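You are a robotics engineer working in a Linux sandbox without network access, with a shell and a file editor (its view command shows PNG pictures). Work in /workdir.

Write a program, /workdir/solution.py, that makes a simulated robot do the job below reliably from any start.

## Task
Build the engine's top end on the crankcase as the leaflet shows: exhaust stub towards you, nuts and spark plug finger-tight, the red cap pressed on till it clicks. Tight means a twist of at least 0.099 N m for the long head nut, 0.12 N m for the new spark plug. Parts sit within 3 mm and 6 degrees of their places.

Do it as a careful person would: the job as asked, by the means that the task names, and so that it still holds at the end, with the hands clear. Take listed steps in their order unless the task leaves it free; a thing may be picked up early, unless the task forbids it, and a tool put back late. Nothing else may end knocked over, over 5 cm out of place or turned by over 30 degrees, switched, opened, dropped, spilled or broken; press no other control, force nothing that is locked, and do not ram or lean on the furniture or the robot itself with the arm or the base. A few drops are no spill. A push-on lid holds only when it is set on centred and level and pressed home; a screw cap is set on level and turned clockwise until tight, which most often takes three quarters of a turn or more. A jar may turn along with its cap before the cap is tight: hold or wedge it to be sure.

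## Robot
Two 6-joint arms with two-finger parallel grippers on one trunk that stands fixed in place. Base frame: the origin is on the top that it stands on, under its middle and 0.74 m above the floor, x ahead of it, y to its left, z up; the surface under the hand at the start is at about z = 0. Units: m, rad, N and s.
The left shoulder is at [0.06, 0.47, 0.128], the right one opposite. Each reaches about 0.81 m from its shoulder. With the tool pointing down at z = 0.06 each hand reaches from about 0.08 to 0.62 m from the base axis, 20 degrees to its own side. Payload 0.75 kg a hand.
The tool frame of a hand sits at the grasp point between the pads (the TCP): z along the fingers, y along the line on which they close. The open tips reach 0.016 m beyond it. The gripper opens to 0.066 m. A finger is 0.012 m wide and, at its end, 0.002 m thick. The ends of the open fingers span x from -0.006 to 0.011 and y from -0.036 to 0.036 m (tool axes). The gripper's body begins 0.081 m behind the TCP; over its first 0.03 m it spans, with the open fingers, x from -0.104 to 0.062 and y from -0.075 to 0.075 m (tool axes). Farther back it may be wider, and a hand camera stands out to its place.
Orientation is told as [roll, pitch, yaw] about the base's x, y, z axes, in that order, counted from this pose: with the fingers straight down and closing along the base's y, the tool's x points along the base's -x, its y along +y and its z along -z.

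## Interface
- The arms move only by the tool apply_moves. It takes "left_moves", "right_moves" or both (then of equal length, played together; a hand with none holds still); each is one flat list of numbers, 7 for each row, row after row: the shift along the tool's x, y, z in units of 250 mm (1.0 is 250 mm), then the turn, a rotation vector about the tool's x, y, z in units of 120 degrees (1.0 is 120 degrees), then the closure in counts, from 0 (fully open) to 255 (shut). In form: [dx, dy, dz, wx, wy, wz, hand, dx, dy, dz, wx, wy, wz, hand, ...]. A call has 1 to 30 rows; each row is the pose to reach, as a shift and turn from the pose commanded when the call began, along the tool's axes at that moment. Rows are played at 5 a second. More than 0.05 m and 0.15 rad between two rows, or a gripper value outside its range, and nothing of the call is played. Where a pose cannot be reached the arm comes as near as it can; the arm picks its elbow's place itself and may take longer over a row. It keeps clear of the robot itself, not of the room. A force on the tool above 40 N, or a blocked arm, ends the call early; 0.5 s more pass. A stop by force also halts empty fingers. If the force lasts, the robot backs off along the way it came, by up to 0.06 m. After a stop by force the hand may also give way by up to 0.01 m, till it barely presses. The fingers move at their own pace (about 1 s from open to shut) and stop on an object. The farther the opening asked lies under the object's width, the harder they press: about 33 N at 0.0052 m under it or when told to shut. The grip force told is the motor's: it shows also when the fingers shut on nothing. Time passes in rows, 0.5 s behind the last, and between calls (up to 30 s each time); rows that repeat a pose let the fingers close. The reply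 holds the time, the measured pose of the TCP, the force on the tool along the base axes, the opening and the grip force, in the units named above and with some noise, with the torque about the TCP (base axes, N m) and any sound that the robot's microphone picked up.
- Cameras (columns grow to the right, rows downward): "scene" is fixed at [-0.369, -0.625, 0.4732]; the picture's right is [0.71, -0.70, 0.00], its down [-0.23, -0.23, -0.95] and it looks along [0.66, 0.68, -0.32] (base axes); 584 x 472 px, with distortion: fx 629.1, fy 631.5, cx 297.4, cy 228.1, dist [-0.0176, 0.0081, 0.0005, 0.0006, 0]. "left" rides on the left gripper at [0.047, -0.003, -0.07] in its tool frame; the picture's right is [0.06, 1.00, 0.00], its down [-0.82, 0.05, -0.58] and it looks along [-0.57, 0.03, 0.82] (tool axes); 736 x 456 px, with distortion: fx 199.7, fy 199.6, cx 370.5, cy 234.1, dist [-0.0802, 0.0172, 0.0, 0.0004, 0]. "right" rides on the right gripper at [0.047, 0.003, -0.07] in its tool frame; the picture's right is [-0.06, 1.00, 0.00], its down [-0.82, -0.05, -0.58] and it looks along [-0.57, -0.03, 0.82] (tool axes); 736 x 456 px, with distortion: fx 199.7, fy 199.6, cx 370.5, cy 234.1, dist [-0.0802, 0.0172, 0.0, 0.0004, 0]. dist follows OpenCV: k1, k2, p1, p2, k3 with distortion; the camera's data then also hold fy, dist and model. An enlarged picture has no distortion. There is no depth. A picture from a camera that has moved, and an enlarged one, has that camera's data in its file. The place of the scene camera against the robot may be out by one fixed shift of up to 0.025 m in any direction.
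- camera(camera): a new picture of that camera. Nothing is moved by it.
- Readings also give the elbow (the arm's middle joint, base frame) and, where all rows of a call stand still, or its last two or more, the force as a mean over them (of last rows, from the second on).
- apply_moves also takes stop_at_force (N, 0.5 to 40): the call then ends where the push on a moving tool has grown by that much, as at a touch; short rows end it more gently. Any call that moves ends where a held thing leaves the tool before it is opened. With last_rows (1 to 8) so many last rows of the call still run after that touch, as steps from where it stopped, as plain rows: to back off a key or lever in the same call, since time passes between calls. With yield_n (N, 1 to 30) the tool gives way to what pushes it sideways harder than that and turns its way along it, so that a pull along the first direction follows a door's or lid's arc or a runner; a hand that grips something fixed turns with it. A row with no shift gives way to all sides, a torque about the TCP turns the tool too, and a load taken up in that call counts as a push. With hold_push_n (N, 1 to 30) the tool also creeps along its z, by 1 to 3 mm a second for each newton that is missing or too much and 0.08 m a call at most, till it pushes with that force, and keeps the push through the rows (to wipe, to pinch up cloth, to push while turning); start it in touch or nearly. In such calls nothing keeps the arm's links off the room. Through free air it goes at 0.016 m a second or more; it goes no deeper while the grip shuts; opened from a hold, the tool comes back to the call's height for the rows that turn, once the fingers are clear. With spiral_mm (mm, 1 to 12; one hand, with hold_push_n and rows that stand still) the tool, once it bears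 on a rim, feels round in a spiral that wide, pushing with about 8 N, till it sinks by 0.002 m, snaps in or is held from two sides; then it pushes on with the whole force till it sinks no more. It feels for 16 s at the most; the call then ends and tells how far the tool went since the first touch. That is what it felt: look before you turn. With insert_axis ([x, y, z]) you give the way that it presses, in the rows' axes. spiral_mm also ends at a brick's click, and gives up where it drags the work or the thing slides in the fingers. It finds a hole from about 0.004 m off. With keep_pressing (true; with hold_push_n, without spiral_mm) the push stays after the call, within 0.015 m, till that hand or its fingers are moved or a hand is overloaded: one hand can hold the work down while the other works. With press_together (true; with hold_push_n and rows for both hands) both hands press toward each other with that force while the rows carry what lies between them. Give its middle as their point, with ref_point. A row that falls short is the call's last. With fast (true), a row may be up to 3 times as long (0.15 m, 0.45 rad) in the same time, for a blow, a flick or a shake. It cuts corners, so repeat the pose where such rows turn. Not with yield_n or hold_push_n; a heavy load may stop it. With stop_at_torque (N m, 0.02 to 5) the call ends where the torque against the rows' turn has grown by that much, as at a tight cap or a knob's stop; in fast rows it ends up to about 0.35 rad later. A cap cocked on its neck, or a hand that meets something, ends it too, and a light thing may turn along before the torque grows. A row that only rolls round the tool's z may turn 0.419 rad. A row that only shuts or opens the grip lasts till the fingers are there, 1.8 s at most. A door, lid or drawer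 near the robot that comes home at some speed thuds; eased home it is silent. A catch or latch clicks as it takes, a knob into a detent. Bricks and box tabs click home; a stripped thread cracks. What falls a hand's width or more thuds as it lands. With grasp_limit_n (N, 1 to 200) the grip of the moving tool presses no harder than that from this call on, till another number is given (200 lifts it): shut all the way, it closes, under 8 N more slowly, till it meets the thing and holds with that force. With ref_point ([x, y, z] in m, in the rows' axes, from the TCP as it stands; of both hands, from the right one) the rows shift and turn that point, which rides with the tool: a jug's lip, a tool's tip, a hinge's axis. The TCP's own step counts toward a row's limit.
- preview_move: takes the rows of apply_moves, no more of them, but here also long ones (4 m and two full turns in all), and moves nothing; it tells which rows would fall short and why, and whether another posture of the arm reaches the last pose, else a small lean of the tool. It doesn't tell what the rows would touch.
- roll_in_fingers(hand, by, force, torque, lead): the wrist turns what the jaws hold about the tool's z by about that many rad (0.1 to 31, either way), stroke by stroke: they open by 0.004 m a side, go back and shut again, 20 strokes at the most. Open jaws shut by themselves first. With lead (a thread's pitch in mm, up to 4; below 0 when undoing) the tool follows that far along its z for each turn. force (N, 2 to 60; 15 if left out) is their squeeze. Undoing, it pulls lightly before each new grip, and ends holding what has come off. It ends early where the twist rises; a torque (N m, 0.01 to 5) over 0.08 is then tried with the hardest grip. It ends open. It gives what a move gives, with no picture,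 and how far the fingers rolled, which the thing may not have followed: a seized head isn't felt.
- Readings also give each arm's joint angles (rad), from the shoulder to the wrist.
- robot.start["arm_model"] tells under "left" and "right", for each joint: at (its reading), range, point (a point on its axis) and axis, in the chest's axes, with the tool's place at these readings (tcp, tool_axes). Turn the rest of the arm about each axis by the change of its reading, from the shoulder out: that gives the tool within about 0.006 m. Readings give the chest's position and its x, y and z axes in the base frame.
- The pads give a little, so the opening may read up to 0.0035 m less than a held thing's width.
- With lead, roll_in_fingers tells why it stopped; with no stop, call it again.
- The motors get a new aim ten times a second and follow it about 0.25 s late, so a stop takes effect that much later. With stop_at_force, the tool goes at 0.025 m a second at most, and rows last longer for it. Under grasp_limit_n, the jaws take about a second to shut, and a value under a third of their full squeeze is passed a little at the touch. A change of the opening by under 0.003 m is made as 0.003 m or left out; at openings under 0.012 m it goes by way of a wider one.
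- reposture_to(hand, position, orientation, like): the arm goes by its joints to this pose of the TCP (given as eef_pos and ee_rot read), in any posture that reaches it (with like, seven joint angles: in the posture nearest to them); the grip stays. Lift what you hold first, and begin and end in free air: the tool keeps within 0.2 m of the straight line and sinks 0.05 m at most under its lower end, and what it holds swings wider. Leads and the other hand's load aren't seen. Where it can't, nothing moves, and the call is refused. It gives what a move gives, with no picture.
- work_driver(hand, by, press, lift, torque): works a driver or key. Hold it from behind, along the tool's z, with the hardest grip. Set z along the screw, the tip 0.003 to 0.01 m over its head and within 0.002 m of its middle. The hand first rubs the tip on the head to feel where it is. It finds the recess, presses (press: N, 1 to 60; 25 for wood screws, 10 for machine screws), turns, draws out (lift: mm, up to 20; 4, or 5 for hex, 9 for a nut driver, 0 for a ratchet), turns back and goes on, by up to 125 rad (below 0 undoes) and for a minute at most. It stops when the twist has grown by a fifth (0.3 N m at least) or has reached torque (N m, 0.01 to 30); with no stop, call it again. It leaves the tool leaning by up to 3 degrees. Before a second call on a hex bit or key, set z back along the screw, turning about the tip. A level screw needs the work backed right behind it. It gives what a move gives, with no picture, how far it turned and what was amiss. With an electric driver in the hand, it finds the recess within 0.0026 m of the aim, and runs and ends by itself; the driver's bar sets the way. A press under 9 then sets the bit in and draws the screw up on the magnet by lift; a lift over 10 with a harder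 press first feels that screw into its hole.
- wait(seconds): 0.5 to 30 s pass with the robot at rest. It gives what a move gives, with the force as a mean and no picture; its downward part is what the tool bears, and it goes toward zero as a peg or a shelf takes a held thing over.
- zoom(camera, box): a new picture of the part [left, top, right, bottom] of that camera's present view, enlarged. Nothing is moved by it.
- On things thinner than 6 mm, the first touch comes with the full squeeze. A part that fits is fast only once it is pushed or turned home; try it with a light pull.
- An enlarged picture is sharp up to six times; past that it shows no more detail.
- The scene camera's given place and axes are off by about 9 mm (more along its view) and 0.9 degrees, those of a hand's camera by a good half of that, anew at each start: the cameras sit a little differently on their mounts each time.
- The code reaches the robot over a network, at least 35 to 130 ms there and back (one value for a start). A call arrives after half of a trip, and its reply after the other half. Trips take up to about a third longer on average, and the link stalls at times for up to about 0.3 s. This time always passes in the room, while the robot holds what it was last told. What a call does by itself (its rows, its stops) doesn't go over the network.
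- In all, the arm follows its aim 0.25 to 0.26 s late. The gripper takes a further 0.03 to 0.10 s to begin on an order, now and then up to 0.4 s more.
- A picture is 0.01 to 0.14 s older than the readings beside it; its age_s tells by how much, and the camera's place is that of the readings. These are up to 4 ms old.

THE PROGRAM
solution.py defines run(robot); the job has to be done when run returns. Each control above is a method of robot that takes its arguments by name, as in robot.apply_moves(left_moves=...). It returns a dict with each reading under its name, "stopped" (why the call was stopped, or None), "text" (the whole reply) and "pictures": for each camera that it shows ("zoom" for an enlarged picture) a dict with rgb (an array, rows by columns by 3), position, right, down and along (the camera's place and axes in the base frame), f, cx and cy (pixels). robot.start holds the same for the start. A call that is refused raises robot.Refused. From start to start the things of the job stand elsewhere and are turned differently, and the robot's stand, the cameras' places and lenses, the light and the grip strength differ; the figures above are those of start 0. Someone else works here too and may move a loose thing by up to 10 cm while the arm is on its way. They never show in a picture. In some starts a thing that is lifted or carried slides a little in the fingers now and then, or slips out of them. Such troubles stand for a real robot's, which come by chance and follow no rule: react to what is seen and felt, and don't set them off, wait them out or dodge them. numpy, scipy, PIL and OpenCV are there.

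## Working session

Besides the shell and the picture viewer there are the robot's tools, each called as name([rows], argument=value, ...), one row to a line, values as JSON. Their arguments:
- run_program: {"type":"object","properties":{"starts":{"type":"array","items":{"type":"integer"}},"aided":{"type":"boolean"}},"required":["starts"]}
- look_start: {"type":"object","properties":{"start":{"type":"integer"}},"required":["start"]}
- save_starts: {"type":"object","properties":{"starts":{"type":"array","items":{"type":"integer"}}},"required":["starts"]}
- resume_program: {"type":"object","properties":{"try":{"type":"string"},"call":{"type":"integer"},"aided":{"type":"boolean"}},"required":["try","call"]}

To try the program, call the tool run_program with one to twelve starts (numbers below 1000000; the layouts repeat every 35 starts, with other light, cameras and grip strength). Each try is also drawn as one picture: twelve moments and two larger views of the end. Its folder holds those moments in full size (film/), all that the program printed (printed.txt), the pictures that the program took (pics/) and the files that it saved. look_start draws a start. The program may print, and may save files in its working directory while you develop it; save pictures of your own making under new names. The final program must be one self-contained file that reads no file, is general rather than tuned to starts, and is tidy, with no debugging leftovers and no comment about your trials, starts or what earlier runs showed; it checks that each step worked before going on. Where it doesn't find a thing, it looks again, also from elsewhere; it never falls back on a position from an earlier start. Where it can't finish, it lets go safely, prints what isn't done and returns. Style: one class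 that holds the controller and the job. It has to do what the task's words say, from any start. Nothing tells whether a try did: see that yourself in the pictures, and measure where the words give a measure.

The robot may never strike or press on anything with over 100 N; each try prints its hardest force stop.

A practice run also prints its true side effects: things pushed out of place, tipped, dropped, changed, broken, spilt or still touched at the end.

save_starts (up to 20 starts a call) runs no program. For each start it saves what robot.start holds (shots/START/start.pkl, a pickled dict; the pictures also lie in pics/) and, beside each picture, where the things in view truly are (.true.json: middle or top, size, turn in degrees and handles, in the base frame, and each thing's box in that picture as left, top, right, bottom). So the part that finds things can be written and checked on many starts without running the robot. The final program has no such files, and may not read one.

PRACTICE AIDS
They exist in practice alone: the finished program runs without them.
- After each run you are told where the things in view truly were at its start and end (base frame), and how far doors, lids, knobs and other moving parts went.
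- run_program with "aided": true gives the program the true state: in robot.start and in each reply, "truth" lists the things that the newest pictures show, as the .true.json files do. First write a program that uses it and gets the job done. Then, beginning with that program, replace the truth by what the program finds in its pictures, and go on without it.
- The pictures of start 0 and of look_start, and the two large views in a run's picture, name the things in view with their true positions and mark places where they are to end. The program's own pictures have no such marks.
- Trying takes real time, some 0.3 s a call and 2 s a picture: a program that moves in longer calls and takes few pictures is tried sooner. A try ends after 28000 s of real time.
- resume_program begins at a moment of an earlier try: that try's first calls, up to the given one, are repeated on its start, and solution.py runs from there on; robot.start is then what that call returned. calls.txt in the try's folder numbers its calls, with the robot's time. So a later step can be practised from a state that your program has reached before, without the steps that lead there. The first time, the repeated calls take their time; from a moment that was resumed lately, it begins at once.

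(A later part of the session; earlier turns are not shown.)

View /workdir/v/a.png

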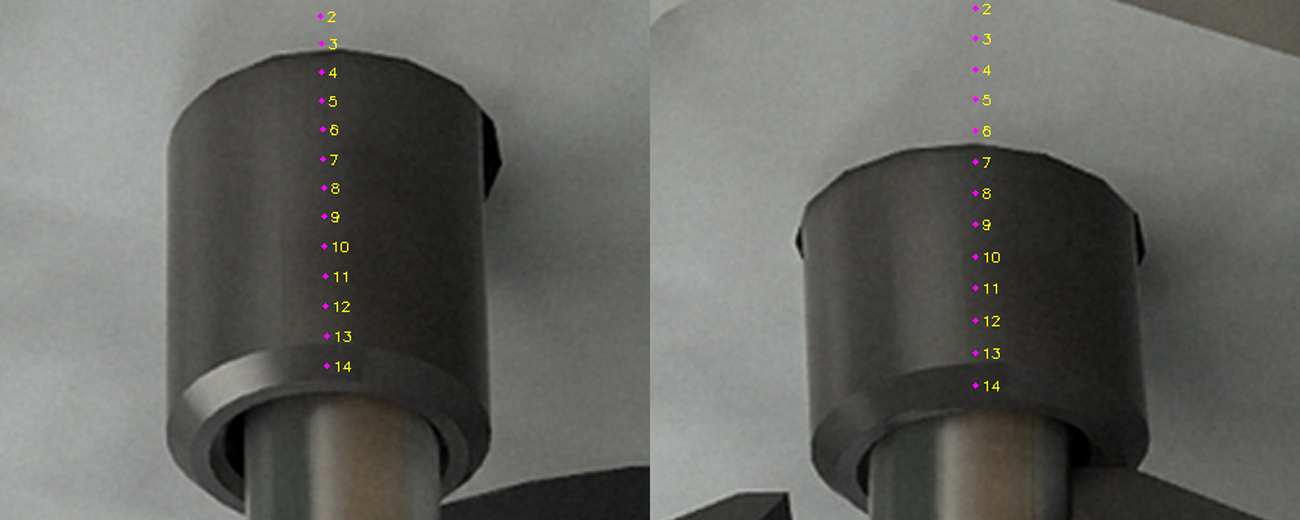

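```bash
cd /workdir && wc -l src/*.py && cat src/a_head.py src/b_shapes.py
```

```text
  147 src/a_head.py
  203 src/b_shapes.py
  146 src/c_arm.py
  150 src/d_calib.py
   81 src/e_sight.py
   92 src/f_chart.py
  146 src/g_move.py
  130 src/h_hand.py
 1095 total
"""Builds the top end of a two-stroke engine on its crankcase with two arms."""
from types import SimpleNamespace as Record

import cv2
import numpy as np
import scipy.sparse.linalg
from scipy import sparse
from scipy.spatial.transform import Rotation

MM = 0.001
UP = np.array([0.0, 0.0, 1.0])
POINT_DOWN = np.diag([-1.0, 1.0, -1.0])
SIDE = {"left": 1.0, "right": -1.0}
BENCH_AREA = (-0.01, 0.65, -0.46, 0.60)
OTHER = {"left": "right", "right": "left"}

# The arm: link lengths, joint ranges and the slack that friction leaves in each joint.
UPPER_ARM = np.array([0.06, 0.0, 0.3])
FOREARM = 0.3
HAND = 0.2
JOINT_LOW = np.array([-3.0, -1.75, 0.3, -2.95, 0.2, -2.97])
JOINT_HIGH = np.array([3.0, 1.18, 3.0, 2.95, 2.16, 2.97])
JOINT_BAND = np.array([[-4, -2, -15, -4.5, -7, -5], [3.5, 10, 7, 3.5, 6, 6]]) * MM
JOINT_BAND_BY_OUTREACH = np.array([[0, -0.092, 0, 0, 0, 0], [0, -0.035, 0, 0, 0, 0]])
FULL_OPENING = 0.066
TRAVEL_GAP = 0.012
# How far an arm may differ from its drawing: joint offsets, camera mount, sag, shift and tilt of its base.
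ERROR_SPREAD = np.array([0.03] * 6 + [0.006] * 3 + [0.009] * 3 + [0.004] * 3 + [0.002] * 3 + [0.006] * 2)


class Trouble(Exception):
    """A step did not work out."""


def unit(v):
    v = np.asarray(v, float)
    return v / np.maximum(np.linalg.norm(v, axis=-1, keepdims=True), 1e-12)


def turn(vector):
    return cv2.Rodrigues(np.asarray(vector, float))[0]


def turn_of(matrix):
    return Rotation.from_matrix(matrix).as_rotvec()


def about_y(angle):
    c, s = np.cos(angle), np.sin(angle)
    return np.array([[c, 0, s], [0, 1.0, 0], [-s, 0, c]])


def about_z(angle):
    c, s = np.cos(angle), np.sin(angle)
    return np.array([[c, -s, 0], [s, c, 0], [0, 0, 1.0]])


def frame(position=(0, 0, 0), axes=None):
    pose = np.eye(4)
    pose[:3, 3] = position
    if axes is not None:
        pose[:3, :3] = axes
    return pose


def inverse(pose):
    return frame(-pose[:3, :3].T @ pose[:3, 3], pose[:3, :3].T)


def carry(pose, points):
    """Points given in the frame `pose`, told in the frame that `pose` is given in."""
    return np.asarray(points) @ pose[:3, :3].T + pose[:3, 3]


def nudged(pose, step):
    """The pose shifted by step[:3] and turned about its own origin by step[3:], in outer axes."""
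    return frame(pose[:3, 3] + step[:3], turn(step[3:]) @ pose[:3, :3])


def shifted(pose, shift):
    return frame(pose[:3, 3] + shift, pose[:3, :3])


def step_between(start, end):
    return np.r_[end[:3, 3] - start[:3, 3], turn_of(end[:3, :3] @ start[:3, :3].T)]


def freedom(shifts, turns, axes=np.eye(3)):
    """How far a pose may be off, as columns of steps: millimetres along the axes, degrees about them."""
    return np.kron(np.eye(2), axes) * np.r_[np.array(shifts) * MM, np.radians(turns)]


def shoulder_of(hand):
    return np.array([0.06, 0.47 * SIDE[hand], 0.128])


def linkage(hand, q):
    """The tool's pose, the elbow and the wrist at the joint angles q."""
    upper = about_z(q[0]) @ about_y(q[1])
    elbow = shoulder_of(hand) + upper @ UPPER_ARM
    fore = upper @ about_y(q[2])
    wrist = elbow + fore[:, 2] * FOREARM
    axes = fore @ about_z(q[3]) @ about_y(q[4]) @ about_z(q[5])
    return frame(wrist + axes[:, 2] * HAND, axes), elbow, wrist


def tool_at(hand, q):
    return linkage(hand, q)[0]


def joints_at(hand, pose):
    """Joint angles for a tool pose, elbow up; beyond reach, the arm is stretched towards it."""
    w = pose[:3, 3] - pose[:3, 2] * HAND - shoulder_of(hand)
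    upper, crook = np.linalg.norm(UPPER_ARM), np.arctan2(UPPER_ARM[0], UPPER_ARM[2])
    bend = np.arccos(np.clip((w @ w - upper ** 2 - FOREARM ** 2) / (2 * upper * FOREARM), -1, 1))
    heading = np.arctan2(w[1], w[0])
    lean = (np.arctan2(np.hypot(w[0], w[1]), w[2]) - crook
            - np.arctan2(FOREARM * np.sin(bend), upper + FOREARM * np.cos(bend)))
    rest = (about_z(heading) @ about_y(lean + bend + crook)).T @ pose[:3, :3]
    return np.array([heading, lean, bend + crook, np.arctan2(rest[1, 2], rest[0, 2]),
                     np.arccos(np.clip(rest[2, 2], -1, 1)), np.arctan2(rest[2, 1], -rest[2, 0])])


def project(picture, points):
    """Pixels at which points of the base frame show in a picture."""
    local = (points - picture.pose[:3, 3]) @ picture.pose[:3, :3]
    depth = np.maximum(local[..., 2], 1e-3)
    u, v = local[..., 0] / depth, local[..., 1] / depth
    if picture.dist is not None:
        k1, k2, p1, p2, _ = picture.dist
        r2 = np.minimum(u * u + v * v, 1e3)
        radial = 1 + k1 * r2 + k2 * r2 * r2
        u, v = (u * radial + 2 * p1 * u * v + p2 * (r2 + 2 * u * u),
                v * radial + p1 * (r2 + 2 * v * v) + 2 * p2 * u * v)
    return np.stack([u * picture.fx + picture.cx, v * picture.fy + picture.cy], -1)


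def sample(image, pixels, border=cv2.BORDER_CONSTANT):
    pixels = np.clip(pixels, -1e4, 1e4).astype(np.float32)
    return cv2.remap(image, pixels[..., 0], pixels[..., 1], cv2.INTER_LINEAR, borderMode=border)


def peak_offset(before, peak, after):
    """Where between three samples a parabola through them peaks."""
    return 0.5 * (before - after) / np.minimum(before - 2 * peak + after, -1e-9)


# ---- the things of the job as convex solids and visible edges, drawn in millimetres ----

BEARINGS = np.radians(np.arange(0, 360, 15))
FACE_NORMALS = np.r_[np.c_[np.cos(BEARINGS), np.sin(BEARINGS), 0 * BEARINGS], [UP, -UP]]


def polygon(corners, spacing=2.5):
    corners = np.asarray(corners, float)
    return np.concatenate([np.linspace(a, b, max(1, round(np.linalg.norm(b - a) / spacing)), endpoint=False)
                           for a, b in zip(corners, np.roll(corners, -1, 0))])


def circle(radius, x=0, y=0):
    angles = np.linspace(0, 2 * np.pi, max(24, int(2.5 * radius)), endpoint=False)
    return np.c_[x + radius * np.cos(angles), y + radius * np.sin(angles)]


def hexagon(across_flats):
    return polygon(circle(across_flats / np.sqrt(3))[::4], 1.5)


def oblong(half_x, half_y, corner=0.0, x=0, y=0):
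    arcs = [np.array([np.cos(a), np.sin(a)]) * corner + [sx * (half_x - corner), sy * (half_y - corner)]
            for k, (sx, sy) in enumerate([(1, 1), (-1, 1), (-1, -1), (1, -1)])
            for a in (k + np.linspace(0, 1, 7 if corner else 1)) * np.pi / 2]
    return polygon(arcs) + [x, y]


def prism(outline, bottom, top):
    return np.concatenate([np.c_[outline, np.full(len(outline), z)] for z in (bottom, top)])


def rim(outline, z):
    """Edge points round an outline; each row is a place, a direction and a radius of rounding."""
    ahead = np.roll(outline, -1, 0)
    flat = np.zeros((len(outline), 1))
    return np.c_[(outline + ahead) / 2, flat + z, unit(ahead - outline), flat, flat]


def line(start, end, radius=0.0, spacing=2.0):
    start, end = np.array(start, float), np.array(end, float)
    count = max(2, round(np.linalg.norm(end - start) / spacing))
    places = start + (np.arange(count)[:, None] + 0.5) / count * (end - start)
    return np.c_[places, np.tile([*unit(end - start), radius], (count, 1))]


def flanks(radius, bottom, top, x=0, y=0, spacing=1.0):
    """The two silhouette lines of an upright cylinder."""
    return np.concatenate([line([x, y, bottom], [x, y, top], r, spacing) for r in (radius, -radius)])


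def hexagon_edges(across_flats, bottom, top):
    return np.concatenate([rim(hexagon(across_flats), bottom), rim(hexagon(across_flats), top)]
                          + [line([*c, bottom], [*c, top], spacing=1.5) for c in circle(across_flats / np.sqrt(3))[::4]])


def shape(solids, edges=(), normals=FACE_NORMALS):
    solids = [solid * MM for solid in solids]
    points = np.concatenate(solids)
    middle = (points.min(0) + points.max(0)) / 2
    return Record(solids=solids, normals=normals, offsets=np.array([(solid @ normals.T).max(0) for solid in solids]),
                  edges=np.concatenate([np.zeros((0, 7)), *edges]) * [MM, MM, MM, 1, 1, 1, MM],
                  points=points, middle=middle, radius=np.linalg.norm(points - middle, axis=1).max(), height=points[:, 2].max())


STUDS = [(-28, 28), (28, -28), (28, 28), (-28, -28)]
DOWEL_STUDS = STUDS[:2]
PEGS = [(-28.5, y) for y in (-66, -22, 22, 66)]
DECK, PISTON_TOP, STUD_TOP = 65.0, 117.0, 173.5


def gasket_shape():
    bands = [prism(oblong(38, 8.5, 8, 0, y), 0, 2) for y in (-29.5, 29.5)]
    bands += [prism(oblong(8.5, 38, 8, x, 0), 0, 2) for x in (-29.5, 29.5)]
    bands += [prism(oblong(7, 7, 0, 0.8 * x, 0.8 * y), 0, 2) for x, y in STUDS]
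    return shape(bands, [rim(oblong(38, 38, 10), 2), rim(circle(21), 2)] + [rim(circle(5.2, *at), 2) for at in STUDS])


SHAPES = {
    "crankcase": shape(
        [prism(oblong(55, 77), 0, 8), prism(oblong(41, 41, 8), 8, DECK), prism(oblong(28, 48), 8, 58),
         prism(oblong(14, 58), 8, 46), prism(oblong(7, 73), 8, 40), prism(circle(20), 74, PISTON_TOP - 2.5)]
        + [prism(circle(3, *at), DECK, STUD_TOP - 1.2) for at in STUDS]
        + [prism(circle(5.5, x, y), 8, 12) for x in (-45, 45) for y in (-67, 67)],
        [rim(oblong(55, 77), 8)[::2], rim(oblong(41, 41, 8), DECK), rim(circle(20), PISTON_TOP - 2.5),
         rim(circle(17.5), PISTON_TOP)]
        + [rim(circle(5.1, *at), DECK) for at in DOWEL_STUDS]
        + [flanks(3, DECK + 10, STUD_TOP - 15, *at, spacing=4) for at in STUDS]
        + [flanks(2.85, STUD_TOP - 14, STUD_TOP - 2, *at) for at in STUDS]
        + [rim(circle(r, *at), z) for at in STUDS for r, z in ((1.8, STUD_TOP), (2.9, STUD_TOP - 1.2))]),
    "studs": shape(
        [prism(circle(3, *at), STUD_TOP - 36, STUD_TOP - 1.2) for at in STUDS],
        [flanks(3, STUD_TOP - 36, STUD_TOP - 15, *at, spacing=2) for at in STUDS]
        + [flanks(2.85, STUD_TOP - 14, STUD_TOP - 2, *at) for at in STUDS]
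        + [rim(circle(r, *at), z) for at in STUDS for r, z in ((1.8, STUD_TOP), (2.9, STUD_TOP - 1.2))]),
    "board": shape(
        [prism(oblong(102, 86), 0, 9), prism(circle(13, 76.5, 44), 9, 26)]
        + [prism(circle(6, *at), 9, 19) for at in PEGS] + [prism(circle(2.6, *at), 19, 24) for at in PEGS]
        + [prism(circle(2.6, x, y), 9, 19) for x in (-81, 21) for _, y in PEGS],
        [rim(oblong(102, 86), 9)[::3], rim(circle(13, 76.5, 44), 26), rim(circle(7.5, 76.5, 44), 25)]),
    "leaflet": shape([np.r_[prism(oblong(95, 210)[::20], 0, 0), prism(oblong(20, 210, 0, 75, 0)[::20], 260, 260),
                            [(x, y, z) for x, z in ((-95, 0), (55, 260), (95, 0)) for y in (-210, 210)]]],
                     [rim(oblong(95, 210), 0)[::3]], normals=np.r_[FACE_NORMALS, [unit([-260, 0, 150])]]),
    "mast": shape([prism(circle(55), 0, 100), prism(circle(45), 100, 900)]),
    "arm base": shape([prism(circle(112), 0, 25), prism(circle(85), 25, 170)]),
    "holder": shape([prism(oblong(41, 18), 0, 6)] + [prism(oblong(41, 3, 0, 0, y), 6, 15) for y in (-15, 15)],
                    [rim(oblong(41, 3, 0, 0, y), 15) for y in (-15, 15)]),
    "base gasket": gasket_shape(),
    "head gasket": gasket_shape(),
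    "barrel": shape(
        [prism(oblong(38, 38, 10), 0, 70), prism(oblong(41, 41, 10), 10, 60), prism(oblong(16, 12, 0, -55, 0), 20, 46)],
        [rim(oblong(38, 38, 10), 70), rim(circle(24), 70), rim(circle(20.5), 67)]
        + [rim(circle(5.1 if at in DOWEL_STUDS else 3.6, *at), 70) for at in STUDS]
        + [line([-44, 0, 33], [-64, 0, 33], r) for r in (12, -12)]),
    "head": shape(
        [prism(oblong(42, 42, 10), 0, 12), prism(oblong(42, 15), 12, 30), prism(oblong(16, 41), 12, 17)]
        + [prism(circle(8.5, *at), 12, 18.5) for at in STUDS],
        [rim(oblong(42, 42, 10), 12), rim(circle(15.5), 30), rim(circle(8.3), 30)]
        + [rim(circle(r, *at), 18.5) for at in STUDS for r in (3.6, 8.5)]
        + [line([17 * s, y + d, 30], [42 * s, y + d, 30], spacing=4) for s in (-1, 1)
           for y in range(-14, 15, 7) for d in (-1.1, 1.1)]),
    "dowel": shape([prism(circle(5), 0.8, 13.2)],
                   [rim(circle(5), 0.8), rim(circle(5), 13.2), rim(circle(3.4), 14), rim(circle(3.4), 0), flanks(5, 1, 13)]),
    "washer": shape([prism(circle(8), 0, 3)], [rim(circle(8), 0), rim(circle(8), 3), rim(circle(3.5), 3)]),
    "nut": shape([prism(hexagon(13), 0, 24)], [hexagon_edges(13, 0, 24), rim(circle(3.2), 0), rim(circle(3.2), 24)]),
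    "plug": shape(
        [prism(circle(7), 0, 14), prism(circle(9.5), 14, 21), prism(hexagon(21), 21, 32), prism(circle(5.5), 32, 62),
         prism(circle(2.3), 62, 69)],
        [flanks(7, 2, 13), flanks(9.5, 14, 21), rim(circle(9.5), 14), hexagon_edges(21, 21.5, 31.5), flanks(5.5, 33, 62),
         rim(circle(5.5), 62), flanks(2.3, 62, 69), rim(circle(2.3), 69)]),
    "cap": shape([prism(circle(10), 0, 40), prism(circle(7), 40, 50)],
                 [flanks(10, 0, 40, spacing=1.5), rim(circle(10), 0), rim(circle(7), 50), rim(circle(10), 40)]),
}


# The large things: the height and the heights' range of the edges to seek from above, and the turns that look alike there.
LARGE = {"crankcase": (8, 0, 2), "board": (9, 0, 2), "barrel": (70, 3, 4), "head": (21, 10, 2),
         "head gasket": (2, 0, 4), "base gasket": (2, 0, 4), "leaflet": (0, 0, 2)}


# Where the fingers take the round things: the height on the thing, how far beyond the TCP, and the width there.
RODS = {"dowel": (10, 12, 10), "washer": (1.5, 13.5, 16), "nut": (17.5, 10, 13), "plug": (42, 10, 11), "cap": (25, 9, 20)}


def finger_section(back):
    """The least and the greatest x, and the y beyond the pad, of a finger so many millimetres behind its tip."""
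    wedge = min(back, 60)
    return -0.5 - 0.49 * wedge, 7.5 + 0.38 * wedge, 0.1 * wedge, 2 + 0.46 * wedge


def finger_shape():
    corners = np.array([(x, y, 16 - back) for back in (0, 60, 90)
                        for x in finger_section(back)[:2] for y in finger_section(back)[2:]])
    normals = unit([(-1, 0, 0.49), (1, 0, 0.38), (0, -1, -0.1), (0, 1, 0.46), (0, 0, 1), (0, 0, -1), (1, 0, 0), (0, 1, 0)])
    return shape([corners], normals=normals)


def hand_balls():
    """Balls (x, y, z, radius) that cover one finger, and the rest of the hand."""
    finger = []
    for back in (0, 4, 9, 15, 22, 30, 39, 49, 60, 72, 84):
        x0, x1, y0, y1 = finger_section(back)
        finger += [(x, y, 16 - back, 0.04 * back)
                   for x, y in polygon([(x0, y0), (x1, y0), (x1, y1), (x0, y1)], 4 + back / 8)]
    body = [(x, y, -86, 17) for x in (-10, 10) for y in range(-70, 71, 14)]
    body += [(x, y, z, 26) for x in (-100, -75) for y in (-12, 12) for z in (-116, -122)]
    body += [(48, 0, -82, 16), (32, 0, -88, 14), (-45, 0, -120, 22)] + [(0, 0, z, 48) for z in range(-130, -221, -30)]
    return np.array(finger) * MM, np.array(body) * MM


FINGER = finger_shape()
FINGER_BALLS, BODY_BALLS = hand_balls()


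def thing(kind, pose, form=None):
    return Record(kind=kind, pose=pose, shape=form or SHAPES[kind])


def middle_of(item):
    return carry(item.pose, item.shape.middle)


def distance_to(item, points):
    """About how far the points lie outside a thing; never more than in truth."""
    heights = carry(inverse(item.pose), points) @ item.shape.normals.T
    return np.min([(heights - offsets).max(-1) for offsets in item.shape.offsets], 0)


def hidden_by(item, eye, points, growth=-0.3 * MM):
    """Which points the thing hides from the eye."""
    local = inverse(item.pose)
    room = item.shape.offsets + growth - carry(local, eye) @ item.shape.normals.T
    rates = ((points - eye) @ local[:3, :3].T @ item.shape.normals.T)[:, None]
    times = room / np.where(np.abs(rates) < 1e-9, 1e-9, rates)
    entry, leave = np.where(rates <= -1e-9, times, 0).max(-1), np.where(rates > -1e-9, times, 1).min(-1)
    return (entry < leave).any(-1)


def fingers_of(tool, opening):
    mirror = np.diag([1.0, -1.0, 1.0, 1.0])
    return [thing("finger", tool @ side @ frame([0, opening / 2, 0]), FINGER) for side in (np.eye(4), mirror)]
```

```bash
cd /workdir && cat src/c_arm.py src/d_calib.py
```

```text
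class EngineBuilder:
    """The controller of the two arms and the job that they do."""

    def __init__(self, robot):
        self.robot = robot
        self.reading = robot.start
        self.arms = {}
        for hand in SIDE:
            told = self.told_pose(hand)
            shot = robot.start["pictures"][hand]
            self.arms[hand] = Record(aim=told, closure=0, errors=np.zeros(len(ERROR_SPREAD)), held=None, grip=None,
                                     lag=np.zeros((2, 6)), lens=self.lens_of(shot),
                                     mount=inverse(told) @ self.told_camera(shot))
        self.things = [thing("mast", frame())] + [thing("arm base", frame(shoulder_of(hand) * [1, 1, 0])) for hand in SIDE]

    def note(self, *words):
        pass

    # ---- readings and the arms' own errors ----

    def told_pose(self, hand):
        axes = Rotation.from_euler("xyz", self.reading[hand + "_ee_rot"]).as_matrix() @ POINT_DOWN
        return frame(self.reading[hand + "_eef_pos"], axes)

    @staticmethod
    def told_camera(shot):
        axes = np.array([shot["right"], shot["down"], shot["along"]], float).T
        return frame(shot["position"], Rotation.from_matrix(axes).as_matrix())

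    @staticmethod
    def joint_signs(hand):
        return np.array([-SIDE[hand], 1, 1, -SIDE[hand], 1, -SIDE[hand]])

    def told_joints(self, hand):
        return np.delete(self.reading[hand + "_joint angles"], 2) * self.joint_signs(hand)

    def joint_errors(self, hand, q, errors=None):
        """What the joints truly stand off their readings: fixed offsets, and sag under the arm's weight."""
        errors = self.arms[hand].errors if errors is None else errors
        pose, elbow, wrist = linkage(hand, q)
        out = np.array([np.cos(q[0]), np.sin(q[0]), 0])
        bend = np.zeros(6)
        bend[1] = errors[12] * ((wrist - shoulder_of(hand)) @ out - 0.4) / 0.4
        bend[2] = errors[13] * ((wrist - elbow) @ out - 0.28) / 0.28
        bend[4] = errors[14] * (about_z(q[0]) @ about_y(q[1] + q[2]) @ about_z(q[3]))[:, 1] @ np.cross(UP, pose[:3, 2])
        return errors[:6] + bend

    def footing(self, hand, errors=None):
        """How the arm's base is shifted and tilted."""
        errors = self.arms[hand].errors if errors is None else errors
        return frame(shoulder_of(hand) + errors[15:18], turn([*errors[18:20], 0])) @ frame(-shoulder_of(hand))

    def true_tool(self, hand, q, errors=None):
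        return self.footing(hand, errors) @ tool_at(hand, q + self.joint_errors(hand, q, errors))

    def true_camera(self, hand, q, errors=None):
        errors = self.arms[hand].errors if errors is None else errors
        return self.true_tool(hand, q, errors) @ nudged(self.arms[hand].mount, errors[6:12])

    def tool(self, hand):
        """Where the tool truly is."""
        return self.true_tool(hand, self.told_joints(hand))

    def joints_for(self, hand, pose):
        """The joint readings at which the tool truly has this pose."""
        q = joints_at(hand, inverse(self.footing(hand)) @ pose)
        return q - self.joint_errors(hand, q - self.arms[hand].errors[:6])

    # ---- moving ----

    def play(self, hand, path, **options):
        """Plays joint readings as rows; tells why the arm was stopped, or None."""
        arm = self.arms[hand]
        poses = [tool_at(hand, q) for q in path]
        for first in range(0, len(poses), 30):
            rows = []
            for pose in poses[first:first + 30]:
                step = inverse(arm.aim) @ pose
                rows += [*step[:3, 3] / 0.25, *turn_of(step[:3, :3]) / np.radians(120), arm.closure]
            self.reading = self.robot.apply_moves(**{hand + "_moves": [float(v) for v in rows]}, **options)
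            arm.aim = pose
            if self.reading["stopped"]:
                arm.aim = tool_at(hand, self.aim_for(hand, self.told_joints(hand), 0))
                self.note("stopped", hand, self.reading["stopped"])
                return self.reading["stopped"]
        return None

    def anchor(self, hand, q):
        """Sends an arm to joint readings in absolute terms, so that its commanded pose is known again."""
        pose = tool_at(hand, q)
        like = np.insert(q * self.joint_signs(hand), 2, 0.0)
        angles = Rotation.from_matrix(pose[:3, :3] @ POINT_DOWN).as_euler("xyz")
        self.reading = self.robot.reposture_to(hand=hand, position=pose[:3, 3].tolist(), orientation=angles.tolist(), like=like.tolist())
        self.arms[hand].aim = pose

    def rows_along(self, hand, corners, pace=1.0):
        """Joint readings from the present aim through the corners, spaced so that each makes one row."""
        last = joints_at(hand, self.arms[hand].aim)
        rows = []
        for corner in corners:
            count = 1
            while True:
                leg = [last + (corner - last) * k / count for k in range(count + 1)]
                poses = [tool_at(hand, q) for q in leg]
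                steps = np.array([step_between(a, b) for a, b in zip(poses, poses[1:])])
                excess = max(np.linalg.norm(steps[:, :3], axis=1).max() / 0.046,
                             np.linalg.norm(steps[:, 3:], axis=1).max() / 0.14,
                             np.abs(corner - last).max() / count / 0.2) / pace
                if excess <= 1:
                    break
                count = max(count + 1, int(count * excess))
            rows += leg[1:]
            last = corner
        return rows

    # ---- pictures ----

    @staticmethod
    def lens_of(shot):
        height, width = np.shape(shot["rgb"])[:2]
        return dict(fx=shot["f"], fy=shot.get("fy", shot["f"]), cx=shot["cx"], cy=shot["cy"], dist=shot.get("dist"),
                    size=np.array([width, height]))

    def picture(self, hand, box=None):
        if box is None:
            shot = self.robot.camera(camera=hand)["pictures"][hand]
        else:
            shot = self.robot.zoom(camera=hand, box=[int(round(v)) for v in box])["pictures"]["zoom"]
        q = self.told_joints(hand)
        return Record(rgb=np.asarray(shot["rgb"], np.uint8), hand=hand, joints=q, pose=self.true_camera(hand, q),
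                      fingers=fingers_of(self.tool(hand), self.opening(hand) + 4 * MM * (self.arms[hand].held is not None)),
                      **self.lens_of(shot))

    def view(self, hand, q=None):
        """What a hand's camera would see at the joint readings q, or sees now."""
        return Record(pose=self.true_camera(hand, self.told_joints(hand) if q is None else q), **self.arms[hand].lens)

    def close_up(self, hand, points, margin):
        """An enlarged picture that shows the points and a margin round them."""
        view = self.view(hand)
        pixels = project(view, np.reshape(points, (-1, 1, 3)) + margin * np.r_[view.pose[:3, :2].T, -view.pose[:3, :2].T])
        pixels = np.clip(pixels.reshape(-1, 2), 0, view.size)
        share = np.clip((np.ptp(pixels, axis=0) / view.size).max(), 1 / 6, 1)
        corner = np.clip((pixels.min(0) + pixels.max(0)) / 2 - share * view.size / 2, 0, (1 - share) * view.size)
        return self.picture(hand, [*corner, *(corner + share * view.size)])

    # ---- calibration on the bench top's pattern ----

    def survey_poses(self, hand):
        """Tool poses high over the bench that see all of it and turn every joint."""
        stations = [(0.30, 0.46, 0.25, 0, 10, 0), (0.41, 0.46, 0.26, 20, 10, -20), (0.42, 0.38, 0.27, 30, 5, -140),
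                    (0.42, 0.26, 0.27, 25, -20, -130), (0.40, 0.10, 0.26, 10, -20, -30), (0.31, 0.20, 0.29, 0, 20, 40),
                    (0.30, 0.06, 0.26, 0, -15, 20), (0.20, 0.06, 0.26, -5, -15, -60), (0.17, 0.10, 0.25, -25, -5, -130),
                    (0.16, 0.24, 0.25, -10, 0, -170), (0.24, 0.20, 0.27, 0, -40, -120), (0.32, 0.28, 0.29, 45, -10, -10),
                    (0.22, 0.30, 0.28, -15, 15, 50), (0.14, 0.22, 0.27, -30, 10, 0), (0.30, 0.36, 0.27, 25, 35, -60)]
        poses = []
        for x, y, z, ahead, outward, yaw in stations:
            lean = turn(np.radians([outward * SIDE[hand], -ahead, 0]))
            poses.append(frame([x, y * SIDE[hand], z], lean @ about_z(np.radians(yaw) * SIDE[hand]) @ POINT_DOWN))
        return poses

    def park_pose(self, hand):
        return frame([0.27, 0.47 * SIDE[hand], 0.28], POINT_DOWN)

    def swing_to(self, hand, pose):
        q = self.joints_for(hand, pose)
        self.play(hand, self.rows_along(hand, [q]) + [q])

    def survey(self):
        pictures = []
        for hand in SIDE:
            self.swing_to(hand, self.park_pose(hand))
        for hand in SIDE:
            for pose in self.survey_poses(hand):
                self.swing_to(hand, pose)
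                pictures.append(self.picture(hand))
            self.swing_to(hand, self.park_pose(hand))
        return pictures

    @staticmethod
    def tint(rgb):
        """Colour without brightness: the logarithms of red and of blue over green."""
        level = np.log(rgb.astype(np.float32) + 6)
        return np.stack([level[..., 0] - level[..., 1], level[..., 2] - level[..., 1]], -1)

    def bench_mask(self, picture):
        tint = self.tint(cv2.GaussianBlur(picture.rgb, (0, 0), 1.0))
        return np.linalg.norm(tint - self.arms[picture.hand].bench_tint, axis=-1) < 0.14

    def learn_bench_tint(self, hand, pictures):
        """The bench's green is the commonest colour in the upper part of a hand's pictures."""
        tints = np.concatenate([self.tint(cv2.GaussianBlur(p.rgb[:170, 150:-150], (0, 0), 1.5))[::3, ::3].reshape(-1, 2)
                                for p in pictures if p.hand == hand])
        counts, reds, blues = np.histogram2d(*tints.T, bins=100, range=[[-1, 1], [-1, 1]])
        red, blue = np.unravel_index(cv2.GaussianBlur(counts, (0, 0), 2).argmax(), counts.shape)
        self.arms[hand].bench_tint = np.float32([reds[red] + 0.01, blues[blue] + 0.01])

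    def bench_pattern(self, picture, grid):
        """The bench's mottling as seen from above, where it shows, and how finely it is resolved there."""
        rays = grid - picture.pose[:3, 3].astype(np.float32)
        distance = np.linalg.norm(rays, axis=-1)
        steep = picture.pose[2, 3] / distance
        pixels = project(picture, grid)
        clear = cv2.erode(self.bench_mask(picture).astype(np.uint8), np.ones((5, 5), np.uint8))
        mask = (sample(clear, pixels) * (rays @ picture.pose[:3, 2] > 0.4 * distance) * (steep > 0.42)).astype(np.float32)
        level = sample(np.log(picture.rgb.mean(-1, dtype=np.float32) + 5), pixels) * mask
        fine, coarse = (cv2.GaussianBlur(level, (0, 0), s) / (cv2.GaussianBlur(mask, (0, 0), s) + 1e-4) for s in (1.2, 6))
        return np.clip(fine - coarse, -0.12, 0.12) * mask, mask, steep / distance

    def match_patches(self, pictures, reach):
        """Finds the same patches of bench in several pictures: their places, and each sighting's ray."""
        cell, half = 1.5 * MM, 16
        x, y = np.meshgrid(np.arange(0.66, -0.06, -cell), np.arange(0.62, -0.62, -cell), indexing="ij")
        grid = np.stack([x, y, 0 * x], -1).astype(np.float32)
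        edge = half + reach + 1
        spots = np.s_[edge:-edge:18, edge:-edge:18]
        patterns, covers, merits = [], [], []
        for picture in pictures:
            pattern, mask, detail = self.bench_pattern(picture, grid)
            patterns.append((pattern * 1000).astype(np.int8))
            covers.append(cv2.blur(mask, (2 * half + 1, 2 * half + 1))[spots])
            merits.append(detail[spots] * covers[-1] ** 4)
        covers, merits = np.array(covers) > 0.75, np.array(merits)
        places, sightings = [], []
        for a, b in np.argwhere(covers.sum(0) >= 2):
            i, j = edge + 18 * a, edge + 18 * b
            best = np.argmax(merits[:, a, b] * covers[:, a, b])
            patch = patterns[best][i - half:i + half + 1, j - half:j + half + 1].astype(np.float32)
            found = [(best, np.zeros(2))]
            for k in np.flatnonzero(covers[:, a, b]):
                window = patterns[k][i - edge + 1:i + edge, j - edge + 1:j + edge].astype(np.float32)
                fit = cv2.matchTemplate(window, patch, cv2.TM_CCOEFF_NORMED)
                r, c = np.unravel_index(fit.argmax(), fit.shape)
                if k != best and fit[r, c] > 0.55 and 0 < r < 2 * reach and 0 < c < 2 * reach:
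                    found.append((k, np.array([r + peak_offset(*fit[r - 1:r + 2, c]),
                                               c + peak_offset(*fit[r, c - 1:c + 2])]) - reach))
            if len(found) > 1:
                for k, offset in found:
                    ray = grid[i, j] - [*(offset * cell), 0] - pictures[k].pose[:3, 3]
                    sightings.append((k, len(places), *unit(ray) @ pictures[k].pose[:3, :3]))
                places.append(grid[i, j, :2])
        if len(places) < 30:
            raise Trouble("the bench top shows too little pattern to calibrate the arms on")
        return np.array(places, float), np.array(sightings)

    def adjust_errors(self, pictures, places, sightings, noise):
        """Bundle adjustment of the arms' errors, a little play for each picture, and the patches' places."""
        view, place = sightings[:, 0].astype(int), sightings[:, 1].astype(int)
        count, hands, each = len(pictures), list(SIDE), len(ERROR_SPREAD)
        spread = np.r_[ERROR_SPREAD, ERROR_SPREAD, np.tile([0.25 * MM] * 3 + [0.001] * 3, count)]
        values = np.r_[self.arms["left"].errors, self.arms["right"].errors, np.zeros(6 * count)]
        for k in range(12):
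            chain = np.zeros((6 * count, len(values)))
            chain[:, 2 * each:] = np.eye(6 * count)
            for n, picture in enumerate(pictures):
                first = each * hands.index(picture.hand)
                errors = values[first:first + each]
                pose = self.true_camera(picture.hand, picture.joints, errors)
                picture.pose = nudged(pose, values[2 * each + 6 * n:][:6])
                if k % 4 == 0:
                    picture.slopes = np.array([step_between(pose, self.true_camera(picture.hand, picture.joints, errors + d))
                                               for d in 1e-5 * np.eye(each)]).T / 1e-5
                chain[6 * n:6 * n + 6, first:first + each] = picture.slopes
            poses = np.array([picture.pose for picture in pictures])[view]
            seen = np.einsum("nij,nj->ni", poses[:, :3, :3], sightings[:, 2:])
            across = unit(np.cross(seen, UP))
            tangents = np.stack([across, np.cross(seen, across) / np.abs(seen[:, 2:])], 1)
            rays = np.c_[places[place], np.zeros(len(place))] - poses[:, :3, 3]
            distance = np.linalg.norm(rays, axis=1)[:, None, None]
            miss = np.einsum("nki,ni->nk", tangents, unit(rays))
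            by_place = (tangents - miss[..., None] * unit(rays)[:, None]) / distance
            size = np.linalg.norm(miss, axis=1)
            weight = 1 / noise / np.sqrt(1 + (size / max(noise, 0.03 * 0.6 ** k)) ** 2)
            slopes = np.concatenate([-by_place, np.cross(tangents, unit(rays)[:, None]), by_place[..., :2]], 2)
            columns = np.c_[6 * view[:, None] + np.arange(6), 6 * count + 2 * place[:, None] + np.arange(2)]
            jacobian = sparse.csr_matrix(((slopes * weight[:, None, None]).ravel(),
                                          (np.repeat(np.arange(2 * len(view)), 8), np.repeat(columns, 2, 0).ravel())),
                                         shape=(2 * len(view), 6 * count + 2 * len(places)))
            jacobian = jacobian @ sparse.block_diag([chain, sparse.eye(2 * len(places))], "csr")
            prior = np.r_[1 / spread ** 2, np.ones(2 * len(places))]
            gradient = jacobian.T @ (miss * weight[:, None]).ravel() + prior * np.r_[values, np.zeros(2 * len(places))]
            step = -sparse.linalg.spsolve((jacobian.T @ jacobian + sparse.diags(prior)).tocsc(), gradient)
            values += step[:len(values)]
            places += step[len(values):].reshape(-1, 2)
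        self.arms["left"].errors, self.arms["right"].errors = values[:each], values[each:2 * each]
        self.note("calib", len(places), len(view), np.median(size).round(5), (size < 0.004).mean().round(2),
                  "play", (values[2 * each:].reshape(-1, 6).std(0) * 1e3).round(2))
        return np.mean(size < 0.004)

    def calibrate(self, pictures):
        for hand in SIDE:
            self.learn_bench_tint(hand, pictures)
        for reach, noise in ((26, 0.006), (12, 0.003), (4, 0.0016)):
            agreement = self.adjust_errors(pictures, *self.match_patches(pictures, reach), noise)
        return agreement > 0.6
```

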